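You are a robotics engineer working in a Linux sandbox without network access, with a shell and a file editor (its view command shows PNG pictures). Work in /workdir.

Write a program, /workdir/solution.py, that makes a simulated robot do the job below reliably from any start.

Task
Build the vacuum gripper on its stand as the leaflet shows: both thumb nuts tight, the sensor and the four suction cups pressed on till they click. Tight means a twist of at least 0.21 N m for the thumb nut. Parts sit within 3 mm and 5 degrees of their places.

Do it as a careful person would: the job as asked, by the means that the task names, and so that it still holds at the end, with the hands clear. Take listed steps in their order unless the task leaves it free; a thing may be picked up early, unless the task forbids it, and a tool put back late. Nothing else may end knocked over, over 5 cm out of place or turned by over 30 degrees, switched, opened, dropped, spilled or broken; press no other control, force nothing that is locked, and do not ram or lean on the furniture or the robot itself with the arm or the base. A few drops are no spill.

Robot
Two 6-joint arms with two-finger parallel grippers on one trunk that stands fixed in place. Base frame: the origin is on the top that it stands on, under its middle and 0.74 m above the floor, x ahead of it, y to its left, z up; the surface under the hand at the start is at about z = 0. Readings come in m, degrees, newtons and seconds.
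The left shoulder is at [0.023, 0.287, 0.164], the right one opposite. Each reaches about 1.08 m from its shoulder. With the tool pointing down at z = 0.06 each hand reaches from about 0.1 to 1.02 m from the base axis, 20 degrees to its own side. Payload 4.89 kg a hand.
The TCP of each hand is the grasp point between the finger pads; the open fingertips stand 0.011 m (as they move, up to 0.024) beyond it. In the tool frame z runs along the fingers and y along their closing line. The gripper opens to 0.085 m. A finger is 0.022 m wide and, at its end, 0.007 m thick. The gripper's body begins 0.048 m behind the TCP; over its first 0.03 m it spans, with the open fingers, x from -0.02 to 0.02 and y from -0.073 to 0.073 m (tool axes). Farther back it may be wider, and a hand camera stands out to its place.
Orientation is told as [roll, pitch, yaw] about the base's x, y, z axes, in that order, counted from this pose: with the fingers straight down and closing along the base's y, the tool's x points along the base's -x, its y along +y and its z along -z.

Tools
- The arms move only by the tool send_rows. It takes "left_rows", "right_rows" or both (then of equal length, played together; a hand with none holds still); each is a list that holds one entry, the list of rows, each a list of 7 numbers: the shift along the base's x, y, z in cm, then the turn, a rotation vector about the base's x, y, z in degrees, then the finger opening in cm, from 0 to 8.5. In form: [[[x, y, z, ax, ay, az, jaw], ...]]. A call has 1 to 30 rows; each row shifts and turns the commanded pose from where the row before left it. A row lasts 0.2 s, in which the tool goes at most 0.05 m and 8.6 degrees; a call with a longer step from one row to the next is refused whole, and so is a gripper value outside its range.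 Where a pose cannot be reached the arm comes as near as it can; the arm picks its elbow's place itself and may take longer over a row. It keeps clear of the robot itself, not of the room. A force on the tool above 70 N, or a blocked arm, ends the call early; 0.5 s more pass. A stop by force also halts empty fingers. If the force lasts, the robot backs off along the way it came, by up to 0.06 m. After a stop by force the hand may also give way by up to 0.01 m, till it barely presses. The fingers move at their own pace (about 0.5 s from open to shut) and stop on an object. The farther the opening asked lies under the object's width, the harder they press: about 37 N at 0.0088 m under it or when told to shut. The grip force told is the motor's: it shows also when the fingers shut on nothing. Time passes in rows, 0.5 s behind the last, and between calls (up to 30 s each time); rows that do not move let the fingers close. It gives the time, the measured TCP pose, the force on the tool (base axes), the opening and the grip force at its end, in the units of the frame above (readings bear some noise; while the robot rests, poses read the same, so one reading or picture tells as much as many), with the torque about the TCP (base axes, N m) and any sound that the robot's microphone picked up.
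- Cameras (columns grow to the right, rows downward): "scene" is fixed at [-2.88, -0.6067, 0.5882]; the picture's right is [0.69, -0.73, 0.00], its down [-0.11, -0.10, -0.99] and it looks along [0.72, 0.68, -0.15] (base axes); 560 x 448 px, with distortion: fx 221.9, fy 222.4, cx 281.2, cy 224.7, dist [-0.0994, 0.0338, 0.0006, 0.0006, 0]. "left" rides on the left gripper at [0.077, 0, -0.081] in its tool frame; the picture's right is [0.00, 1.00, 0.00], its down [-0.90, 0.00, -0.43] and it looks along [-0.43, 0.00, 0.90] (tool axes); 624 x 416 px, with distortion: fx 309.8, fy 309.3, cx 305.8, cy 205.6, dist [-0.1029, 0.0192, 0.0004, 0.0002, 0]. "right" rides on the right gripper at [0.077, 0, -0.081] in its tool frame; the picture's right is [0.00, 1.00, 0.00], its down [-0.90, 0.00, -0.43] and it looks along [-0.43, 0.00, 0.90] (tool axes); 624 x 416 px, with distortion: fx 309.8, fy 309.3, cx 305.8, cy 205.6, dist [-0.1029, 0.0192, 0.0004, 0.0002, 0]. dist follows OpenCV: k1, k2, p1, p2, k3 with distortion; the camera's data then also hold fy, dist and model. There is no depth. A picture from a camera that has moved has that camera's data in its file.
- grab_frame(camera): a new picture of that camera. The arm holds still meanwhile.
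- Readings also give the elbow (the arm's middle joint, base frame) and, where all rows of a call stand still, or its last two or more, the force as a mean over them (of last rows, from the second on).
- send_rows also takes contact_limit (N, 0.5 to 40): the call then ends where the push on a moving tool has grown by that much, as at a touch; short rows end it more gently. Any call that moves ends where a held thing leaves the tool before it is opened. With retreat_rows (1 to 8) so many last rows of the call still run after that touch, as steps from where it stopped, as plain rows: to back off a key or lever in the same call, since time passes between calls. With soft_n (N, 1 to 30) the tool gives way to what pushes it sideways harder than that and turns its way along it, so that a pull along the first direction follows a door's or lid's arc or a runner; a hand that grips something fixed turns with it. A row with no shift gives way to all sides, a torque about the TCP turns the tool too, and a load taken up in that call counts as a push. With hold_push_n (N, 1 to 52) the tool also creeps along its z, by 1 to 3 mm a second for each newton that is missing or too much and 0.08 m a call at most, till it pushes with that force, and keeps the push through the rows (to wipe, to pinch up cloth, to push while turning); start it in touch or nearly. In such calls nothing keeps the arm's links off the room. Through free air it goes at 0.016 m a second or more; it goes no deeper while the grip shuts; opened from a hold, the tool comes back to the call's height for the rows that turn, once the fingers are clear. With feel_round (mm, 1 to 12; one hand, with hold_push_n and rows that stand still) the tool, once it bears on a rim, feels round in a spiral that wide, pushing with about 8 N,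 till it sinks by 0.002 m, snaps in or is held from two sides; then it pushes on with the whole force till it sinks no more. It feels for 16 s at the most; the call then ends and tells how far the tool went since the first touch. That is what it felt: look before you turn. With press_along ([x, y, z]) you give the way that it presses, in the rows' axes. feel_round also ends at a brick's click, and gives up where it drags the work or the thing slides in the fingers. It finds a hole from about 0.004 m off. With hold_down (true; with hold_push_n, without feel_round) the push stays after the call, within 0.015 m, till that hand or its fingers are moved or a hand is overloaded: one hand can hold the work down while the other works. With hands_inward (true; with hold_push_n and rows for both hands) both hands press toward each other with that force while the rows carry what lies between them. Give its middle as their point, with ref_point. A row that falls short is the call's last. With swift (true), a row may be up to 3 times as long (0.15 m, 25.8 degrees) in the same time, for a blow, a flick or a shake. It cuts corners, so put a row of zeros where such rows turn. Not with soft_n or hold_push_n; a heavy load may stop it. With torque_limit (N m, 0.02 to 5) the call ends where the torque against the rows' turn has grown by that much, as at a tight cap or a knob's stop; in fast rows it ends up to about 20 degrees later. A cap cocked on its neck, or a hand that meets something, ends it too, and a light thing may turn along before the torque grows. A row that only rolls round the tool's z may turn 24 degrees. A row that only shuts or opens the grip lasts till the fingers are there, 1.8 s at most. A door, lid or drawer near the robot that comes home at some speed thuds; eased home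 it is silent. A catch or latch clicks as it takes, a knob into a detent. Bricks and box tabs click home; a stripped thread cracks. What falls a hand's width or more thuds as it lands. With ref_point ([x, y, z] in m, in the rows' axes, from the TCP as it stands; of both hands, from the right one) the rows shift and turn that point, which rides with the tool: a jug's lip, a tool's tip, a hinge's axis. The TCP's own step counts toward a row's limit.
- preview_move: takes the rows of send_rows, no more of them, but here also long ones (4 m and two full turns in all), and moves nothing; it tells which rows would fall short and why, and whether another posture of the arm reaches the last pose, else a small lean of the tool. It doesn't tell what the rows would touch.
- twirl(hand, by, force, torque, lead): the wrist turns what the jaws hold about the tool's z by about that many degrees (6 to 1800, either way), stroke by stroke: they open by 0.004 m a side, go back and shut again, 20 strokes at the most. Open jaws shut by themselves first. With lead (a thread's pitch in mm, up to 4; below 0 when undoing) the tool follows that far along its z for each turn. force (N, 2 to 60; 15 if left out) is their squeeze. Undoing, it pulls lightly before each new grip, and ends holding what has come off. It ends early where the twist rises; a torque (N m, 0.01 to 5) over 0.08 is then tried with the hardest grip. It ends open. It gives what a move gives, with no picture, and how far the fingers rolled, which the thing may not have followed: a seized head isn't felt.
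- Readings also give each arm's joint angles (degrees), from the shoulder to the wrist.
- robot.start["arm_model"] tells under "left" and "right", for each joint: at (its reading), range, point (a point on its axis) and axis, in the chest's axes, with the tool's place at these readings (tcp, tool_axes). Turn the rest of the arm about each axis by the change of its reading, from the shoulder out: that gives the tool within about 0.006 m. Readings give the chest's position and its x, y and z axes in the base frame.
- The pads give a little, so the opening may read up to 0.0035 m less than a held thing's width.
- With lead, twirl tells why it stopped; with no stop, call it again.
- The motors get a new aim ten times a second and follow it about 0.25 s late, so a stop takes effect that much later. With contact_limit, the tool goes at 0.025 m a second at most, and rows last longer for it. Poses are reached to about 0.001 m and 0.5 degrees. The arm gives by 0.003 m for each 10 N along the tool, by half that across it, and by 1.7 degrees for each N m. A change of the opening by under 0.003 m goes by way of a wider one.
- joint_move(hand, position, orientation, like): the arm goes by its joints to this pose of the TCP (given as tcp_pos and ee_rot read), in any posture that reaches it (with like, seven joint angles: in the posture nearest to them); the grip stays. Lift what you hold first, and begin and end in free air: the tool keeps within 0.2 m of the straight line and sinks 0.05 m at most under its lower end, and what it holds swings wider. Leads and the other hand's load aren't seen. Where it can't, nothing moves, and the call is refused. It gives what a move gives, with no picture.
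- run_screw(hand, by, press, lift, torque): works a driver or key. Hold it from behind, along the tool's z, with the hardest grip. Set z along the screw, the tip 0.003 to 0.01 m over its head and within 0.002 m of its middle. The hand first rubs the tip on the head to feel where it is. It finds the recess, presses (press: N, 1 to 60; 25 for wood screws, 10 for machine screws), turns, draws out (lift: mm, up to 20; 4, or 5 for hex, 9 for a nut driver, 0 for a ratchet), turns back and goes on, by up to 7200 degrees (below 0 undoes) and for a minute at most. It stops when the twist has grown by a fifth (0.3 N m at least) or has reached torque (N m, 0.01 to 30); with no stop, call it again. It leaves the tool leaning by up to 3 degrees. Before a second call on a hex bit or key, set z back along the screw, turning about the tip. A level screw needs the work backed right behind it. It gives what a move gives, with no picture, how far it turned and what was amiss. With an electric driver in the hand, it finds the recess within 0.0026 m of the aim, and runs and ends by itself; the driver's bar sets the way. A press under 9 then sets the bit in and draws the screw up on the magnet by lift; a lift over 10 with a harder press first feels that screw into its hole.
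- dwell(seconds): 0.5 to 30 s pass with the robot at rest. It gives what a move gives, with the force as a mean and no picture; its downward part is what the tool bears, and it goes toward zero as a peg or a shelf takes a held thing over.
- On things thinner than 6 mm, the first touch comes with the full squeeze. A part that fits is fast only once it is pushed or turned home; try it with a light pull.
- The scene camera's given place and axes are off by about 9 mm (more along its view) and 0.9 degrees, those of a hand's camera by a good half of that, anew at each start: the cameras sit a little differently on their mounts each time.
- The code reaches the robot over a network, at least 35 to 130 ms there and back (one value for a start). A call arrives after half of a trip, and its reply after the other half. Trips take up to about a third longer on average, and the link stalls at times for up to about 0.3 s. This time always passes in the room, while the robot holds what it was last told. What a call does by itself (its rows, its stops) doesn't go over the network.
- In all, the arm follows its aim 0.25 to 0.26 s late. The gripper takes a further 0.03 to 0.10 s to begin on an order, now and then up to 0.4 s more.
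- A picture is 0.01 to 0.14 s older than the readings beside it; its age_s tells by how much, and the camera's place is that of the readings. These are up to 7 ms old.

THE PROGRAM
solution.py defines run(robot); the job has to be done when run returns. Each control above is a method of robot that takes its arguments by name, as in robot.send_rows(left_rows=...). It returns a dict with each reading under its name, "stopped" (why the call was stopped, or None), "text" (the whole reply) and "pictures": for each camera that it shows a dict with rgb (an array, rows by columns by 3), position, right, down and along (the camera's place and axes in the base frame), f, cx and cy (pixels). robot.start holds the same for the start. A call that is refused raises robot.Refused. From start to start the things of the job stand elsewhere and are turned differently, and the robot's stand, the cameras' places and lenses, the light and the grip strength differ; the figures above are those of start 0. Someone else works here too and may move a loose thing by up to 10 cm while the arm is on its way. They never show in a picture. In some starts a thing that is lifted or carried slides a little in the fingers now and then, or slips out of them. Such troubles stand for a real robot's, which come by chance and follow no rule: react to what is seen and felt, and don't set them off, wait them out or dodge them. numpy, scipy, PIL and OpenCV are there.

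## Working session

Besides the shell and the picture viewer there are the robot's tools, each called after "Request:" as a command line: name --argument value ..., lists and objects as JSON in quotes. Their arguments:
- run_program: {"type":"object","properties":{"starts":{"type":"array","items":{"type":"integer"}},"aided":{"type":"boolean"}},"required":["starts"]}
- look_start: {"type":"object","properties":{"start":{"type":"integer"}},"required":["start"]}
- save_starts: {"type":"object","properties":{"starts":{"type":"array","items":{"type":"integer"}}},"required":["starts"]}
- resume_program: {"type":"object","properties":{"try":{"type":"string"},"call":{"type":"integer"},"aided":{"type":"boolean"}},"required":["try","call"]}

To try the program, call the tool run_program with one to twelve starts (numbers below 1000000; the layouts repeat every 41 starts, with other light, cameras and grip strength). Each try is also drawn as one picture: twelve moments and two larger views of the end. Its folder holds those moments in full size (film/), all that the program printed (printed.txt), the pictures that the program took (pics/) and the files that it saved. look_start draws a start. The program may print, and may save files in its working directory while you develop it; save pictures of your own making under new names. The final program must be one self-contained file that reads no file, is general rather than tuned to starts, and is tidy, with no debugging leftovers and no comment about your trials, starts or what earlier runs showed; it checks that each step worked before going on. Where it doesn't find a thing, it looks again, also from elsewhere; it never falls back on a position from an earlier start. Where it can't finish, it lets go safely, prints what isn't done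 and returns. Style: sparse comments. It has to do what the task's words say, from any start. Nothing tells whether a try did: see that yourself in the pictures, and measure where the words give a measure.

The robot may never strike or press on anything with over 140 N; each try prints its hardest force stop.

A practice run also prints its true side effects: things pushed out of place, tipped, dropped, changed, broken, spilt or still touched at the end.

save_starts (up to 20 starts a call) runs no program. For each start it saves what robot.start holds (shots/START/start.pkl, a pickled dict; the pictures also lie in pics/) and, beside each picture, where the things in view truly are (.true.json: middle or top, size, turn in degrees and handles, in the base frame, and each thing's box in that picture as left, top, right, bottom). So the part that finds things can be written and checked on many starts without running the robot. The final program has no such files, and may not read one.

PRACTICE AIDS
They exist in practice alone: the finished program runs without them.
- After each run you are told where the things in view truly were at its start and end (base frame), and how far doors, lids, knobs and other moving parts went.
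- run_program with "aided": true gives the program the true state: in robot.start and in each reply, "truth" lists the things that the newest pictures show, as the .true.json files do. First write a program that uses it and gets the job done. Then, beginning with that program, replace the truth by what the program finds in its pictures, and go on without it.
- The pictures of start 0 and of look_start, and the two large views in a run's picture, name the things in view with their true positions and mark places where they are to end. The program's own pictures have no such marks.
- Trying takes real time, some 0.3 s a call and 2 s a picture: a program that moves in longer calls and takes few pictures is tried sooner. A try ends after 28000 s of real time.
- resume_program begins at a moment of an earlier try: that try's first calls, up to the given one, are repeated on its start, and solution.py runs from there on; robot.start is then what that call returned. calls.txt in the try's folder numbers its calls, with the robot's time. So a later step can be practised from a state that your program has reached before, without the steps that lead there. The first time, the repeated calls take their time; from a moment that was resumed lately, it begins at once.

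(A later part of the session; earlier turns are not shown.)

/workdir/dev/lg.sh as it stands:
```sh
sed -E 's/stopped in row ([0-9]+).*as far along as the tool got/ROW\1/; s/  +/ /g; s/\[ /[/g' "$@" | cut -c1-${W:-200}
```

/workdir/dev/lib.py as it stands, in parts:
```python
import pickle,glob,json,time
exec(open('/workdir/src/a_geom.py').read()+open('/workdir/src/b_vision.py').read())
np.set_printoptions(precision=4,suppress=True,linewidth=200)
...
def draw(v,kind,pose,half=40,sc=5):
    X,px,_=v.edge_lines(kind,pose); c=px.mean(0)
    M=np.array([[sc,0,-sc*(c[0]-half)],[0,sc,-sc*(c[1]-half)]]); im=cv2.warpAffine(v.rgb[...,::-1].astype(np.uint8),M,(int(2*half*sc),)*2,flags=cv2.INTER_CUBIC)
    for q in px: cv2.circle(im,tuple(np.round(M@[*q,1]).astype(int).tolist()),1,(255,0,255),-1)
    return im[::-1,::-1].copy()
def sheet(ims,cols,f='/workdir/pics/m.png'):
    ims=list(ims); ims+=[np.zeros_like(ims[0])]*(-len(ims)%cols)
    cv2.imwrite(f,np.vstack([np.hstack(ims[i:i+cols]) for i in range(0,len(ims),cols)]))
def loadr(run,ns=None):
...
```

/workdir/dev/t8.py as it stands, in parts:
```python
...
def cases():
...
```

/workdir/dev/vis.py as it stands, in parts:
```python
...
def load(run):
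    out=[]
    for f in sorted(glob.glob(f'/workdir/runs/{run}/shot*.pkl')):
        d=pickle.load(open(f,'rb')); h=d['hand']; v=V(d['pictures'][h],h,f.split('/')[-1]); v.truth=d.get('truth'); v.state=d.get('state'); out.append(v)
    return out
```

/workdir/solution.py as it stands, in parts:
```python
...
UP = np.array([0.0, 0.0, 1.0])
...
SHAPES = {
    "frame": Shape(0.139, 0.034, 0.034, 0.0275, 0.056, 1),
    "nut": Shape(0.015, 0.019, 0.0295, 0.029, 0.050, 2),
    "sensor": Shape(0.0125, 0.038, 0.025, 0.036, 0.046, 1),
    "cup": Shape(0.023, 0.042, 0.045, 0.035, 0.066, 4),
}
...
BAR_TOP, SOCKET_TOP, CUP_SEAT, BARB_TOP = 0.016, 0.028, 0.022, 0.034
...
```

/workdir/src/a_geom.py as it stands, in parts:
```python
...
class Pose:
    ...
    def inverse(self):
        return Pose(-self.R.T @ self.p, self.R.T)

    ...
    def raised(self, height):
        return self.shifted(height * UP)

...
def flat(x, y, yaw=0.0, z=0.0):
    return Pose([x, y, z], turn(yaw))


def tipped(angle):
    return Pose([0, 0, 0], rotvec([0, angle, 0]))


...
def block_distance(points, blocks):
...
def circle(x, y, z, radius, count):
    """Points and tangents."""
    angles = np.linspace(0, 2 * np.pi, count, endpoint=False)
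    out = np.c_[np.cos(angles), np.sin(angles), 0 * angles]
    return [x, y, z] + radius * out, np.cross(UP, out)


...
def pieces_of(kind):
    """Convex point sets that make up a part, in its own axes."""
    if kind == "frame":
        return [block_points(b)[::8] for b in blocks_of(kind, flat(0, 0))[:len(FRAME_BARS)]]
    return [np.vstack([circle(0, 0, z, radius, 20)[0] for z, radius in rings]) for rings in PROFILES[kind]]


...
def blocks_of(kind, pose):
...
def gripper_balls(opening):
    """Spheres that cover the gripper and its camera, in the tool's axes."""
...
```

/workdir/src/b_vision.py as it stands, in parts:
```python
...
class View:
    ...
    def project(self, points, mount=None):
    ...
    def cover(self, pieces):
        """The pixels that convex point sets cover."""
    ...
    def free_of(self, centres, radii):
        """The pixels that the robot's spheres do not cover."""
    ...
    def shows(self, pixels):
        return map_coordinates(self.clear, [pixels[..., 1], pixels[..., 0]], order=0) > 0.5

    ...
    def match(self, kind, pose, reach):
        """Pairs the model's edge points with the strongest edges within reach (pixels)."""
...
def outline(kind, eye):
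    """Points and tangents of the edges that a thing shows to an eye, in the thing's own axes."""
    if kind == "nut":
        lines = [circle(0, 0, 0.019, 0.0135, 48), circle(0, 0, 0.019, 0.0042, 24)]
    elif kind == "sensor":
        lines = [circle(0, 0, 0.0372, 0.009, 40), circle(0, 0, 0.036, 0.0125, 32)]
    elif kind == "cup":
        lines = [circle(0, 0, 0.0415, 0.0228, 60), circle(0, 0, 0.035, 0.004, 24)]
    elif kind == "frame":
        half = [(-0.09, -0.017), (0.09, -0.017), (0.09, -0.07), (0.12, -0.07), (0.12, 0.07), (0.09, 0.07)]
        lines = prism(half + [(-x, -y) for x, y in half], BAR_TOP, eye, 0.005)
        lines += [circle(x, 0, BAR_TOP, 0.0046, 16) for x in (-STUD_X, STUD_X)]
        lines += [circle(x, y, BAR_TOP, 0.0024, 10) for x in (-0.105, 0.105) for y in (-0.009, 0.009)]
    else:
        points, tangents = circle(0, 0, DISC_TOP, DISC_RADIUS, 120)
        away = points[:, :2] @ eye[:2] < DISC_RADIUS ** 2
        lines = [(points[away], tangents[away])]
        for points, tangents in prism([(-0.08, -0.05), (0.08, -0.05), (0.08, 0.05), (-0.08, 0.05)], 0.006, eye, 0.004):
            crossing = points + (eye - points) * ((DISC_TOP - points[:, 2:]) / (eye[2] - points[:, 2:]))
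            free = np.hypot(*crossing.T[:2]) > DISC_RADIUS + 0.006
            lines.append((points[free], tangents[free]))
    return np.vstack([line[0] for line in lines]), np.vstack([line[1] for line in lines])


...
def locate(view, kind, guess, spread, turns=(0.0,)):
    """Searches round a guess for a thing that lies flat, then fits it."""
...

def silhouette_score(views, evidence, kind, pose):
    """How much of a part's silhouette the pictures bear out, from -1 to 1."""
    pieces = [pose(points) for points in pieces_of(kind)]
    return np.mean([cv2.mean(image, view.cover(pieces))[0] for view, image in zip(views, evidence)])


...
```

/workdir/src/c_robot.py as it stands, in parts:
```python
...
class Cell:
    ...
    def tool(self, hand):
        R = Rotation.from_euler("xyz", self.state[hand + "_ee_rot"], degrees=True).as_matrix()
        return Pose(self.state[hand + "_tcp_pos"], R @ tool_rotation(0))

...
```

View /workdir/runs/021_start3/film.png

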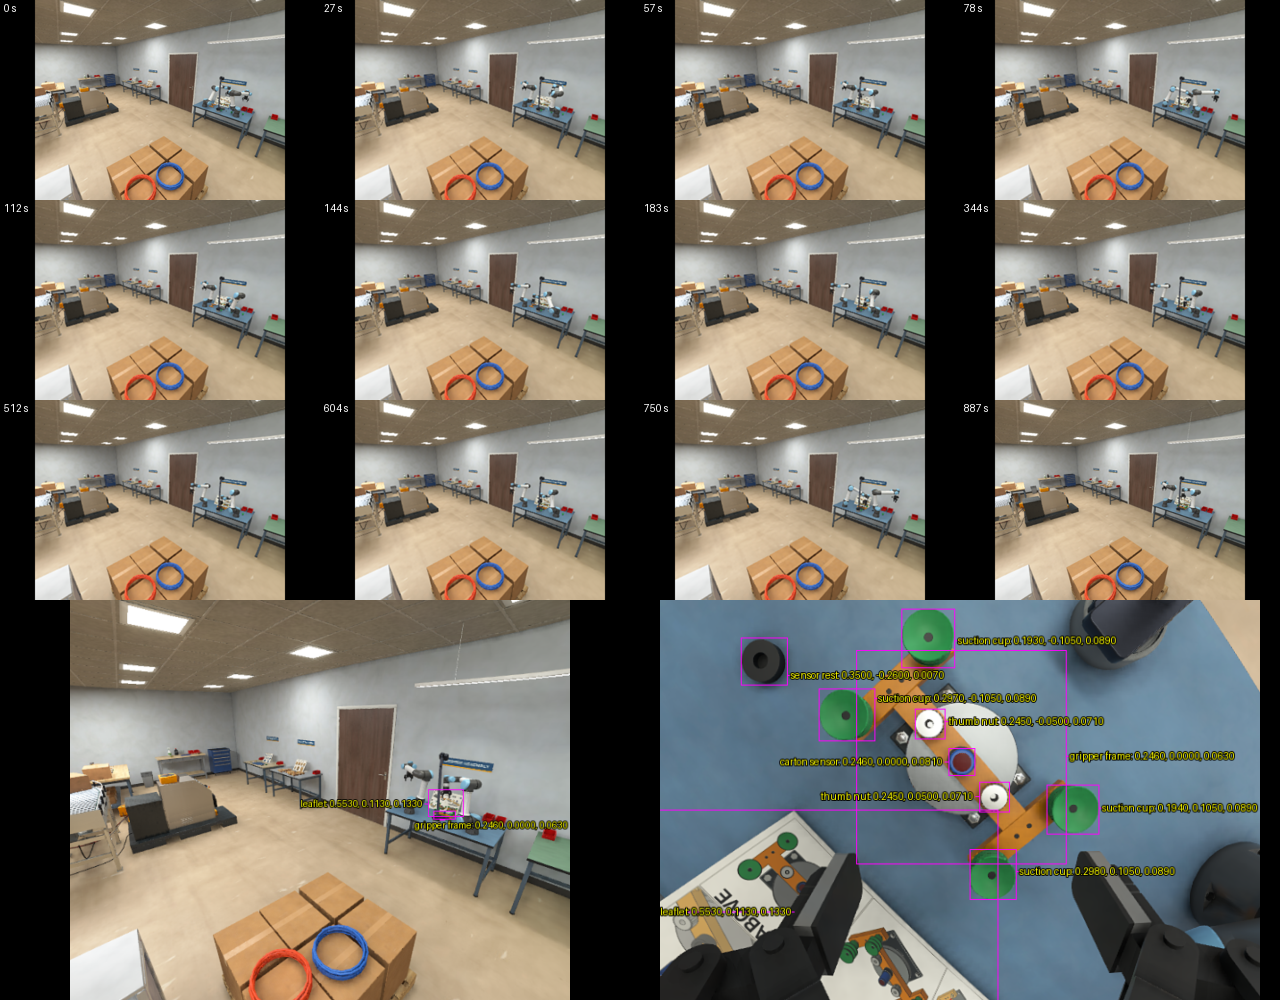

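```bash
cd /workdir && W=150 sh dev/lg.sh runs/021_start3/log.txt | head -120
```

```text
[0] STEP finding the stand and the parts 0.0 []
[34] calibrated right 6 [0.2453 0.0003 0. ] 89.95234085758511 0.9116412958626073 [-0.0049 0.0016 0.0005 0.0038 -0.0004 0.0055]
[53] calibrated left 6 [0.2455 -0. 0. ] 90.05306447877207 0.8851764705882352 [0.0042 -0.0015 0.0092 0.0058 0.0007 0.0136]
[53] STEP the frame 91.4 [('f', 28, 29), ('c', 9, -4), ('n', 37, -2), ('c', 17, -28), ('s', 35, -14), ('n', 18, -14), ('c', 26, -52), ('c', 35, -41), 
[56] measure nut [0.1823 -0.1433 0. ] [0.1823 -0.1432 0. ] 0.94
[58] measure nut [0.1823 -0.1432 0. ] [0.1825 -0.1431 0. ] 0.75
[61] picked nut right 0.0288 [-0.0012 0. 0.0303]
[72] measure frame [0.28 0.286 0. ] [0.2789 0.2887 0. ] 0.78
[74] measure frame [0.2789 0.2887 0. ] [0.2787 0.2889 0. ] 0.85
[77] picked frame right 0.034 [0.0019 0. 0.0281]
[82] grip frame 0.17 [0. 0. 0.1 0. 0.1 0. ] 0.53 0.53
[89] over [0. -0.9 0. 0.1 0.1 0.1] [-0.3, -0.2, -5.3] ROW30 ['']
[91] STEP thumb nut 1 172.8 [('c', 9, -5), ('n', 37, -2), ('c', 17, -28), ('s', 35, -14), ('c', 26, -52), ('c', 35, -41), ('n', 17, -70), ('n', 23, -1
[93] measure nut [0.3697 -0.024 0. ] [0.3701 -0.0227 0. ] 0.97
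[95] measure nut [0.3701 -0.0227 0. ] [0.3702 -0.0228 0. ] 0.99
[98] picked nut right 0.0287 [0.0014 0. 0.029 ]
[103] grip nut 0.16 [-0.9 0.1 0.9 -0. -0.5 0. ] 0.87 0.98
[110] over [-0.6 0.9 7.9 -0.3 0.1 0.1] [0.2, 0.6, -0.1] ROW6 ['']
[111] ! None stopped in row 3 (right hand): it sank and bears again, or is held from two sides; the commanded pose is now the measured one
[111] over [-0.7 0.6 7.8 0.3 0.1 0.1] [0.0, 0.6, 0.2] stopped in row 3 (right hand): it sank and bears again, or is held from two sides; the commanded
[112] twirl None 1100.0
[112] over [-0.4 -1.3 4.5 1.3 -0.9 158.2] [-0.5, 0.4, -0.1] None ['']
[113] twirl the twist at the wrist rose to the torque asked for 1031.0
[113] over [-0.5 -1.6 0.5 -0.6 0.6 -140.4] [0.9, 0.5, 0.4] the twist at the wrist rose to the torque asked for ['']
[114] STEP thumb nut 2 345.9 [('c', 9, -5), ('c', 17, -28), ('s', 35, -15), ('c', 26, -52), ('c', 35, -41), ('n', 17, -70), ('n', 23, -18)]
[116] measure nut [0.1671 -0.6953 0. ] [0.1519 -0.7039 0. ] 0.06
[116] TROUBLE the nut does not look as it should
[123] measure nut [0.2334 -0.1805 0. ] [0.2335 -0.1805 0. ] 1.0
[125] measure nut [0.2335 -0.1805 0. ] [0.2331 -0.1806 0. ] 1.0
[128] picked nut right 0.03 [0.0015 0. 0.0292]
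[133] grip nut 0.12 [-0.7 0. 0.6 -0. -0.7 0. ] 0.86 0.88
[135] over [-0.3 0.9 7.8 0.2 -0.2 -0. ] [-1.8, -1.8, -2.0] ROW5 ['']
[136] ! None stopped in row 3 (right hand): it sank and bears again, or is held from two sides; the commanded pose is now the measured one
[136] over [-0.2 0.3 7.1 0.6 0.3 -0.7] [0.4, -1.2, 0.9] stopped in row 3 (right hand): it sank and bears again, or is held from two sides; the command
[137] twirl None 1090.0
[137] over [-0.5 -1.5 2.9 -1.5 -1.3 167.8] [-0.8, 0.5, -0.7] None ['']
[138] twirl None 900.0
[138] over [-0.5 -1.4 -0.5 -1.4 -0.7 167.4] [0.5, 0.0, 0.1] None ['']
[139] twirl the twist at the wrist rose to the torque asked for 184.0
[139] over [-0.4 -1.4 -1.2 0.6 -0.3 -40.2] [0.7, -0.5, -1.1] the twist at the wrist rose to the torque asked for ['']
[140] STEP the sensor 545.9 [('c', 9, -5), ('c', 17, -28), ('s', 35, -15), ('c', 26, -52), ('c', 35, -41)]
[146] frame [0.0003 -0.0002 0. 0. 0. -0.0006] 0.818359375
[148] measure sensor [0.3543 -0.1453 0. ] [0.3538 -0.1434 0. ] 0.94
[150] measure sensor [0.3538 -0.1434 0. ] [0.3537 -0.1434 0. ] 0.92
[153] picked sensor right 0.0248 [0.0007 0. 0.0382]
[158] grip sensor 0.45 [1.5 -0.2 -0.9 0. 1.1 -0. ] 0.51 0.46
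[160] over [0.4 0.6 9.4 0. 0.1 -0.1] [-1.0, -0.2, 0.5] ROW9 ['']
[161] ! snap stopped in row 3 (right hand): it sank and bears again, or is held from two sides; the commanded pose is now the measured one
[161] over [-0. 0.1 0.1 -0.2 0.2 0. ] [-0.2, 1.0, 0.4] stopped in row 3 (right hand): it sank and bears again, or is held from two sides; the commande
[163] STEP suction cup 1 581.0 [('c', 9, -5), ('c', 17, -28), ('c', 26, -52), ('c', 35, -41)]
[165] measure cup [0.3467 -0.4082 0. ] [0.3478 -0.4095 0. ] 0.87
[167] measure cup [0.3478 -0.4095 0. ] [0.3476 -0.4095 0. ] 0.85
[170] picked cup right 0.0439 [0.0005 0. 0.0372]
[175] grip cup 0.07 [-0.1 -0. 0.1 0. -0. 0. ] 0.98 0.96
[182] ! snap ROW17
[182] over [-0.5 -0. 0. 0.2 -0.1 -0.2] [-0.1, 0.6, -0.9] ROW17 ['snap']
[183] ! None stopped in row 3 (right hand): it sank and bears again, or is held from two sides; the commanded pose is now the measured one
[183] over [-0.4 0.2 -0.3 0.6 0. 0.2] [-1.3, -1.3, 0.0] stopped in row 3 (right hand): it sank and bears again, or is held from two sides; the command
[185] STEP suction cup 2 623.4 [('c', 9, -5), ('c', 17, -28), ('c', 27, -52)]
[191] measure cup [0.1652 -0.2824 0. ] [0.1651 -0.2806 0. ] 0.71
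[193] measure cup [0.1651 -0.2806 0. ] [0.1653 -0.2804 0. ] 0.71
[196] picked cup left 0.045 [-0.0009 0. 0.0321]
[201] grip cup 2.37 [10.3 0.2 -5.9 0. 6.5 -0. ] 0.75 0.81
[208] TROUBLE the cup had to be gripped anew
[217] measure cup [0.39 -0.1485 0. ] [0.398 -0.1552 0. ] 0.8
[219] measure cup [0.398 -0.1552 0. ] [0.3978 -0.155 0. ] 0.77
[222] picked cup right 0.0455 [0.0007 0. 0.0343]
[227] grip cup 0.05 [0.2 -0. -0.1 0. 0.1 0. ] 0.9 0.9
[234] ! snap ROW18
[234] over [-0.6 -0.4 0.3 -0.2 -0.1 -0.2] [-3.2, 1.1, -0.4] ROW18 ['snap']
[235] ! None stopped in row 3 (right hand): it sank and bears again, or is held from two sides; the commanded pose is now the measured one
[235] over [-0.7 -0.4 0.2 0.1 -0.4 -0.3] [-0.8, 0.5, 0.3] stopped in row 3 (right hand): it sank and bears again, or is held from two sides; the comma
[237] STEP suction cup 3 735.2 [('c', 9, -5), ('c', 27, -52)]
[241] measure cup [0.0873 -0.0465 0. ] [0.0884 -0.0474 0. ] 0.81
[243] measure cup [0.0884 -0.0474 0. ] [0.0887 -0.0472 0. ] 0.86
[246] picked cup left 0.0439 [-0.0054 0. 0.035 ]
[259] measure cup [0.2638 -0.2146 0. ] [0.2628 -0.2142 0. ] 0.76
[261] measure cup [0.2628 -0.2142 0. ] [0.2625 -0.2142 0. ] 0.79
[264] picked cup right 0.0451 [-0.0005 0. 0.0355]
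[269] grip cup 0.22 [1.2 -0.1 -0.9 0. 0.6 0. ] 0.79 0.9
[273] over [0.1 0.2 8.5 0.1 -0.1 -0.1] [0.3, -0.4, 0.4] ROW10 ['']
[274] ! snap stopped in row 3 (right hand): it sank and bears again, or is held from two sides; the commanded pose is now the measured one
[274] over [0.1 -0.4 0.2 0. -0.3 0.1] [-0.9, 0.2, 1.6] stopped in row 3 (right hand): it sank and bears again, or is held from two sides; the commande
[276] STEP suction cup 4 818.4 [('c', 27, -52)]
[278] measure cup [0.2659 -0.5231 0. ] [0.2657 -0.5185 0. ] 0.82
[280] measure cup [0.2657 -0.5185 0. ] [0.266 -0.5186 0. ] 0.98
[283] picked cup right 0.0446 [-0.0088 0. 0.0342]
[293] measure cup [0.3255 -0.5681 0. ] [0.326 -0.5675 0. ] 0.74
[295] measure cup [0.326 -0.5675 0. ] [0.3257 -0.5672 0. ] 0.79
[298] picked cup right 0.0451 [-0.0006 0. 0.0358]
[304] grip cup 0.31 [1.5 -0.1 -1. -0. 0.7 0. ] 0.9 0.86
[309] over [0.1 0.8 9.6 -0.2 0.1 -0.1] [1.7, -1.0, 0.6] ROW9 ['']
[310] ! snap stopped in row 3 (right hand): it sank and bears again, or is held from two sides; the commanded pose is now the measured one
[310] over [0.5 -0.1 -0.5 0.5 -0.5 0.1] [0.0, -1.1, 0.4] stopped in row 3 (right hand): it sank and bears again, or is held from two sides; the comman
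[312] STEP the last look 879.8 []
[315] final frame [0. 0. 0.] 0.76
[315] final nut [-0.2 0.2 0. ] 1.0
[315] final nut [-0.3 0. 0. ] 1.0
[315] final sensor [-0.3 0.2 0. ] 0.83
[315] final cup [-0.1 -0. 0. ] 0.93
[315] final cup [-0.3 -0.1 0. ] 0.88
[315] final cup [0.6 -0.2 0. ] 0.9
[315] final cup [0.6 0.2 0. ] 0.92
```

```bash
cd /workdir && cat > dev/t9.py <<'E'
exec(open('/workdir/dev/lib.py').read())
import re,sys
def pairs(runs):
  for run in runs:
    ref=None
    for l in open(f'runs/{run}/log.txt'):
        m=re.match(r'\[(\d+)\] (picked|grip) (\w+)',l)
        if not m: continue
        if m.group(2)=='picked': ref=int(m.group(1))+1
        else:
            vs=loadr(run,[ref,int(m.group(1))])
            if len(vs)==2: yield run,m.group(3),vs
def prep(v):
    st=v.state; h=v.hand; v.given=v.tool.inverse()@v.given
    b=gripper_balls(st[h+'_gripper_width']); v.clear=v.free_of(b[:,:3],b[:,3]); return v
def detail(rgb):
    l=np.log(rgb+10); return cv2.GaussianBlur(l,(0,0),1)-cv2.GaussianBlur(l,(0,0),3)
def slide(a,b,kind,held):
    mask=cv2.erode(a.cover([held(p) for p in pieces_of(kind)])*a.clear,np.ones((7,7)))>0
    A,B=detail(a.rgb)[mask].ravel(),detail(b.rgb)
    sh=np.arange(-30,31); c=np.array([np.corrcoef(A,np.roll(B,-s,0)[mask].ravel())[0,1] for s in sh]); return sh,c,mask
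if __name__=='__main__':
  ims=[]
  for run,k,(a,b) in pairs(sys.argv[1:]):
    def rel(v):
        T=[t for t in v.truth if k in t['name'] and 'rest' not in t['name']]
        return min((v.tool.inverse()(t['centre']) for t in T),key=np.linalg.norm) if T else np.full(3,np.nan)
    d=(rel(b)-rel(a))*1e3
    prep(a);prep(b); sh,c,mask=slide(a,b,k,a.load[1])
    far=c[abs(sh-sh[c.argmax()])>4].max()
    print(run,k,b.n,'true',d.round(1),'peak',sh[c.argmax()],round(c.max(),2),'other',round(far,2),mask.sum())
    if len(ims)<24 and k!='frame':
      for v in(a,b):
        im=v.rgb[...,::-1].astype(np.uint8).copy(); cv2.drawContours(im,cv2.findContours(mask.astype(np.uint8),0,1)[0],-1,(255,0,255),1); ims.append(im[220:416,210:400])
  sheet(ims,6)
E
python3 dev/t9.py 021_start3 021_start0 021_start1 021_start2
```

```text
021_start3 frame 82 true [-0.4 -0.2 -0.4] peak 0 0.61 other 0.1 41326
021_start3 nut 103 true [-0.2  0.1  0.9] peak 0 0.73 other 0.07 3035
021_start3 nut 133 true [ 0.4 -0.2  0.8] peak 0 0.74 other 0.1 3227
021_start3 sensor 158 true [-0.7  0.9  0.5] peak 0 0.84 other 0.08 2838
021_start3 cup 175 true [ 0.6 -0.4 -0.5] peak 0 0.88 other 0.1 9878
021_start3 cup 201 true [-0.8  0.3 -0.5] peak 0 0.89 other 0.07 12832
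021_start3 cup 227 true [-0.3 -1.1 -0.1] peak 0 0.89 other 0.06 10544
021_start3 cup 269 true [ 0.6 -0.4  0.4] peak 0 0.89 other 0.04 10398
021_start3 cup 304 true [ 0.7  0.3 -0.4] peak 0 0.69 other 0.06 10284
021_start0 frame 100 true [ 0.8 -0.3  0.2] peak 0 0.79 other 0.1 45141
021_start0 nut 117 true [-0.3  0.5  0.8] peak 0 0.56 other 0.12 3437
021_start0 nut 151 true [-0.1 -0.5  0.6] peak 0 0.76 other 0.02 3451
021_start0 sensor 183 true [-0.3 -0.   0.6] peak 0 0.85 other 0.07 2828
021_start0 sensor 186 true [-0.1  0.3  0.4] peak 0 0.86 other 0.08 2828
021_start0 sensor 212 true [-0.   0.   0.3] peak 0 0.88 other 0.08 3050
021_start1 frame 82 true [-0.4 -0.3 -0.3] peak 0 0.85 other 0.11 37871
021_start1 nut 113 true [-0.4  0.5  0.5] peak 0 0.75 other 0.2 3244
021_start1 nut 148 true [ 0.3 -0.1  0.9] peak 0 0.78 other 0.06 2981
021_start1 sensor 178 true [-0.1 -0.4  0.2] peak 0 0.81 other 0.1 2582
021_start2 frame 85 true [-2.5 -0.9  6.1] peak 8 0.19 other 0.09 43615
021_start2 frame 88 true [-2.6 -0.1  5.6] peak 8 0.2 other 0.1 43615
021_start2 nut 110 true [-0.4  0.2  0.8] peak 0 0.77 other 0.06 2864
021_start2 nut 133 true [-0.3  0.2  0.3] peak 0 0.75 other 0.16 2932
021_start2 sensor 163 true [ 0.1  0.5 -0.1] peak 0 0.79 other 0.08 2604
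```

View /workdir/pics/m.png

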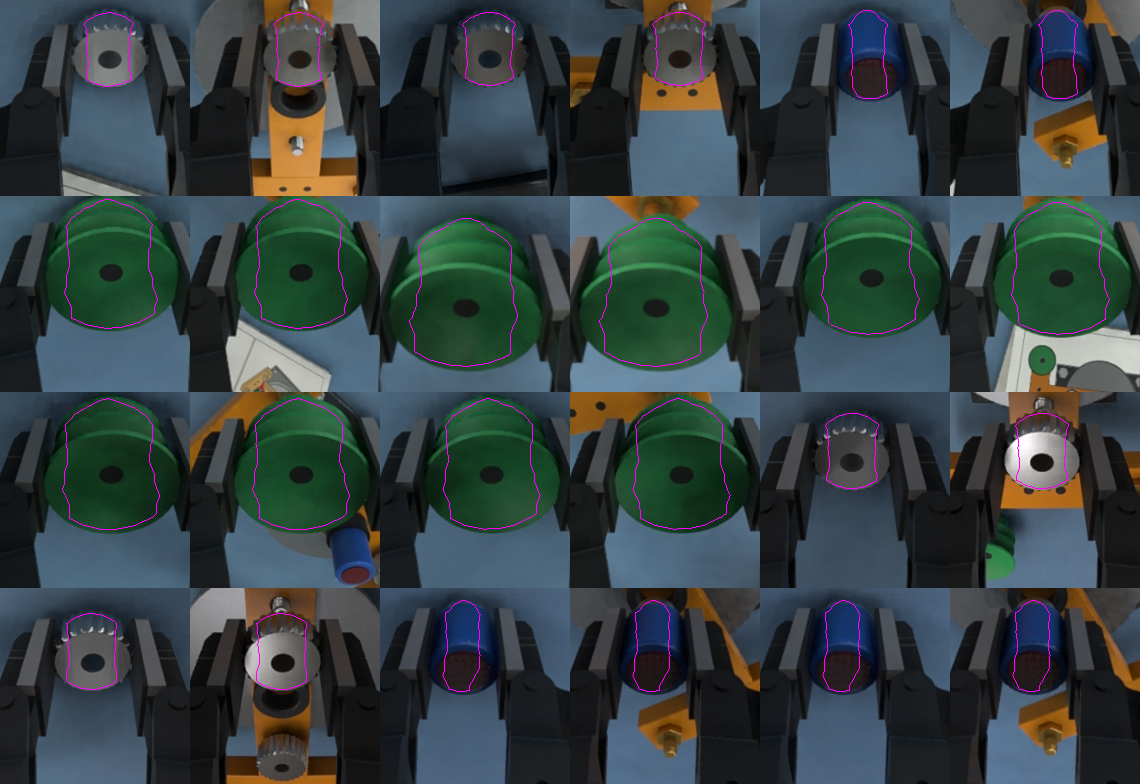

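```bash
cd /workdir && W=170 sh dev/lg.sh runs/021_start2/log.txt | sed -n '4,22p'; python3 - <<'E'
exec(open('/workdir/dev/t9.py').read().split("if __name__")[0])
vs=loadr('021_start2',range(70,92))
for v in vs:
    print(v.n,v.state[v.hand+'_gripper_width'],v.tool.p,[(v.tool.inverse()(t['centre']).round(4),t['tilt'],t['yaw']) for t in v.truth if 'frame' in t['name']],np.degrees(v.tool.yaw).round(1))
sheet([v.rgb[...,::-1].astype(np.uint8) for v in vs if v.load][:2],2)
E
```

```text
[56] STEP the frame 99.9 [('f', 29, 45), ('c', 28, -8), ('c', 44, 11), ('c', 48, -10), ('s', 45, -4), ('n', 19, 2), ('c', 17, -29), ('n', 38, -25)]
[59] measure nut [0.1933 0.0216 0. ] [0.1946 0.0224 0. ] 0.86
[61] measure nut [0.1946 0.0224 0. ] [0.195 0.0227 0. ] 0.76
[64] picked nut right 0.03 [0.0002 0. 0.0274]
[75] measure frame [0.288 0.45 0. ] [0.287 0.4498 0. ] 0.83
[77] measure frame [0.287 0.4498 0. ] [0.2875 0.4509 0. ] 0.75
[80] picked frame left 0.0341 [-0.0077 0. 0.0299]
[85] grip frame 7.47 [-2.8 -0.1 6.1 -0. -0.5 -0. ] 0.59 0.61
[88] grip frame 0.06 [-0. -0. -0.1 -0. -0. 0. ] 0.61 0.61
[95] over [0. -0.3 -0.1 0.1 0.1 0.1] [-1.1, -1.2, -3.2] ROW30 ['']
[97] STEP thumb nut 1 182.5 [('c', 28, -8), ('c', 44, 11), ('c', 48, -10), ('s', 45, -4), ('c', 17, -29), ('n', 38, -25), ('n', 20, -12)]
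[100] measure nut [0.3796 -0.2539 0. ] [0.3807 -0.2528 0. ] 0.97
[102] measure nut [0.3807 -0.2528 0. ] [0.3811 -0.2527 0. ] 0.9
[105] picked nut right 0.0298 [0.0007 0. 0.0302]
[110] grip nut 0.2 [-0.7 0. 0.4 -0. -0.9 0. ] 0.88 0.88
[116] over [-0.6 -0.1 8. 0.2 -0.1 0.1] [0.0, 0.1, 0.5] ROW5 ['']
[117] ! None stopped in row 3 (right hand): it sank and bears again, or is held from two sides; the commanded pose is now the measured one
[117] over [-0.6 0.1 7.8 -0.4 -0.2 0.1] [0.4, -1.1, 0.4] stopped in row 3 (right hand): it sank and bears again, or is held from two sides; the commanded pose is now the 
[118] twirl None 1090.0
75 0.0851 [0.3334 0.5044 0.1329] [(array([-0.0008,  0.0033,  0.1361]), 0, 51.0)] 52.2
77 0.0563 [0.309  0.4818 0.0754] [(array([ 0.0015, -0.0027,  0.07  ]), 0, 51.0)] 51.2
81 0.0341 [0.2938 0.4578 0.0294] [(array([0.0022, 0.0004, 0.016 ]), 0, 51.0)] 51.2
85 0.0341 [0.2954 0.0915 0.1149] [(array([-0.0003, -0.0004,  0.0221]), 0, -90.0)] -90.3
88 0.0341 [0.2948 0.0886 0.1214] [(array([-0.0004,  0.0003,  0.0216]), 0, -90.0)] -89.9
```

View /workdir/pics/m.png

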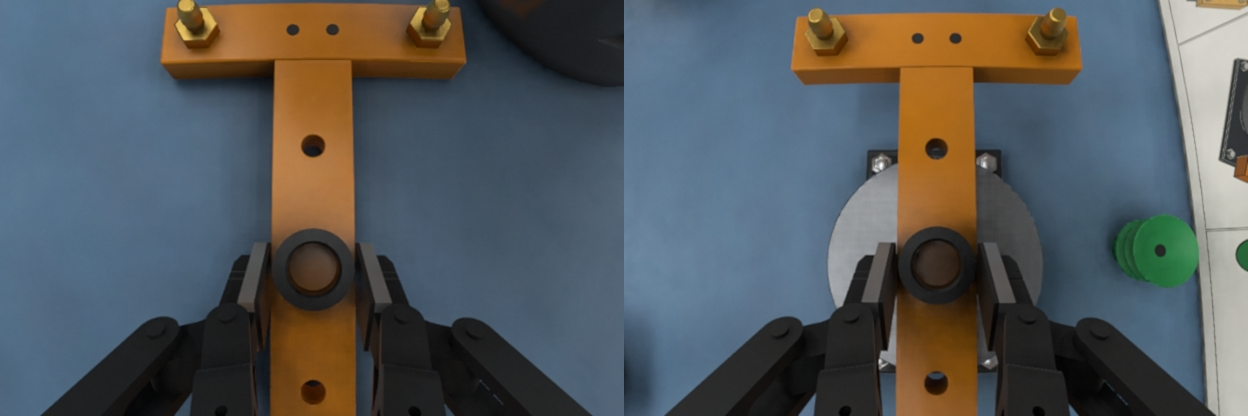

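```bash
cd /workdir && python3 - <<'E'
import re
p='src/b_vision.py'; s=open(p).read()
s=s.replace('''    if kind == "nut":
        lines = [circle(0, 0, 0.019, 0.0135, 48), circle(0, 0, 0.019, 0.0042, 24)]
''','''    if kind == "nut" and eye[2] < 0:
        lines = [circle(0, 0, 0, 0.009, 48), circle(0, 0, 0, 0.0042, 24)]
    elif kind == "nut":
        lines = [circle(0, 0, 0.019, 0.0135, 48), circle(0, 0, 0.019, 0.0042, 24)]
''')
s=s.replace('''def silhouette_score(''','''def find_slide(before, after, kind, held):
    """How far a held part has slid down its axis between two pictures, and how well they then agree."""
    shape = SHAPES[kind]
    axis = np.linspace(-1.05, 1.05, 160) * shape.radius
    top = np.stack(np.meshgrid(axis, axis, BAR_TOP if kind == "frame" else shape.height - 0.001), -1).reshape(-1, 3)
    top = top[(block_distance(top, blocks_of(kind, flat(0, 0))) < 0.001) & before.shows(before.project(held(top)))]

    def textures(view, slides):
        light = np.log(view.rgb + 10)
        detail = cv2.GaussianBlur(light, (0, 0), 1) - cv2.GaussianBlur(light, (0, 0), 3)
        pixels = view.project(held(top - slides[:, None, None] * UP)).astype(np.float32)
        return cv2.remap(detail, pixels, None, cv2.INTER_LINEAR).reshape(len(slides), -1)

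    slides = np.arange(-0.012, 0.022, 0.0005)
    agreement = np.corrcoef(textures(before, np.zeros(1)), textures(after, slides))[0, 1:]
    return slides[agreement.argmax()], agreement.max()


def silhouette_score(''')
open(p,'w').write(s)
E
cat > dev/t10.py <<'E'
exec(open('/workdir/dev/t9.py').read().split("if __name__")[0])
for run,k,(a,b) in pairs(sys.argv[1:]):
    prep(a);prep(b); t0=time.time(); d,c=find_slide(a,b,k,a.load[1]); print(run[-1],k,b.n,round(d*1e3,1),round(c,2),round(time.time()-t0,1),end=' | ')
E
python3 dev/t10.py 021_start3 021_start0 021_start1 021_start2; echo
cat > dev/t11.py <<'E'
exec(open('/workdir/dev/t8.py').read().split("if __name__")[0])
ims=[]
for s,k,t,vs,known,alike in cases():
    print(s,k,t['tilt'],t['centre'],len(vs))
    if k!='nut' or 20<t['tilt']<160: continue
    for v in vs:
        g=flat(*t['centre'][:2]); a=locate(v,k,g,0.008); b=locate(v,k,g.raised(0.019)@tipped(np.pi),0.008)
        print('    up',round(a[1],2),'inv',round(b[1],2)); ims+=[draw(v,k,a[0],30,3),draw(v,k,b[0],30,3)]
sheet(ims,6)
E
python3 dev/t11.py
```

```text
3 frame 82 0.0 0.74 0.1 | 3 nut 103 0.0 0.77 1.3 | 3 nut 133 -0.5 0.69 0.4 | 3 sensor 158 -0.5 0.84 0.3 | 3 cup 175 0.0 0.84 0.3 | 3 cup 201 -0.5 0.9 0.4 | 3 cup 227 0.0 0.79 0.4 | 3 cup 269 0.0 0.72 0.3 | 3 cup 304 0.0 0.83 0.7 | 0 frame 100 0.5 0.74 0.1 | 0 nut 117 0.0 0.59 0.5 | 0 nut 151 0.0 0.76 0.4 | 0 sensor 183 -0.5 0.86 0.3 | 0 sensor 186 0.0 0.76 0.6 | 0 sensor 212 0.5 0.79 0.3 | 1 frame 82 0.0 0.82 0.1 | 1 nut 113 0.0 0.63 0.4 | 1 nut 148 -1.0 0.75 0.4 | 1 sensor 178 0.0 0.78 0.6 | 2 frame 85 5.0 0.42 0.1 | 2 frame 88 6.5 0.52 0.1 | 2 nut 110 0.5 0.6 0.8 | 2 nut 133 0.0 0.72 0.9 | 2 sensor 163 0.0 0.59 0.3 | 
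5 sensor 90 [0.332, -0.43, 0.013] 3
5 nut 0 [0.344, -0.086, 0.01] 3
    up 1.0 inv 0.42
    up 1.0 inv 0.43
    up 1.0 inv 0.31
5 cup 180 [0.196, -0.376, 0.021] 2
5 cup 0 [0.246, -0.181, 0.021] 3
5 cup 0 [0.178, 0.059, 0.021] 3
6 cup 0 [0.463, -0.132, 0.021] 3
6 cup 0 [0.382, -0.113, 0.021] 3
6 cup 0 [0.372, -0.326, 0.021] 3
6 sensor 90 [0.345, -0.228, 0.013] 3
6 nut 180 [0.294, -0.158, 0.01] 3
    up 0.89 inv 0.79
    up 0.43 inv 0.35
    up 0.47 inv 0.35
6 nut 180 [0.271, -0.12, 0.01] 3
    up 0.69 inv 0.89
    up 0.42 inv 0.96
    up 0.47 inv 1.0
6 cup 0 [0.169, 0.009, 0.021] 3
7 cup 0 [0.465, -0.246, 0.021] 3
7 sensor 0 [0.351, -0.104, 0.065] 3
7 cup 0 [0.357, -0.581, 0.021] 3
7 cup 180 [0.278, -0.424, 0.021] 3
7 nut 90 [0.215, -0.173, 0.015] 3
7 cup 0 [0.153, -0.063, 0.021] 3
9 cup 0 [0.467, 0.105, 0.021] 3
9 sensor 90 [0.254, -0.097, 0.013] 2
9 cup 0 [0.433, 0.199, 0.021] 3
9 cup 63 [0.355, 0.013, 0.021] 3
9 nut 90 [0.353, -0.108, 0.015] 3
9 nut 0 [0.213, -0.279, 0.01] 3
    up 1.0 inv 0.46
    up 1.0 inv 0.26
    up 1.0 inv 0.28
```

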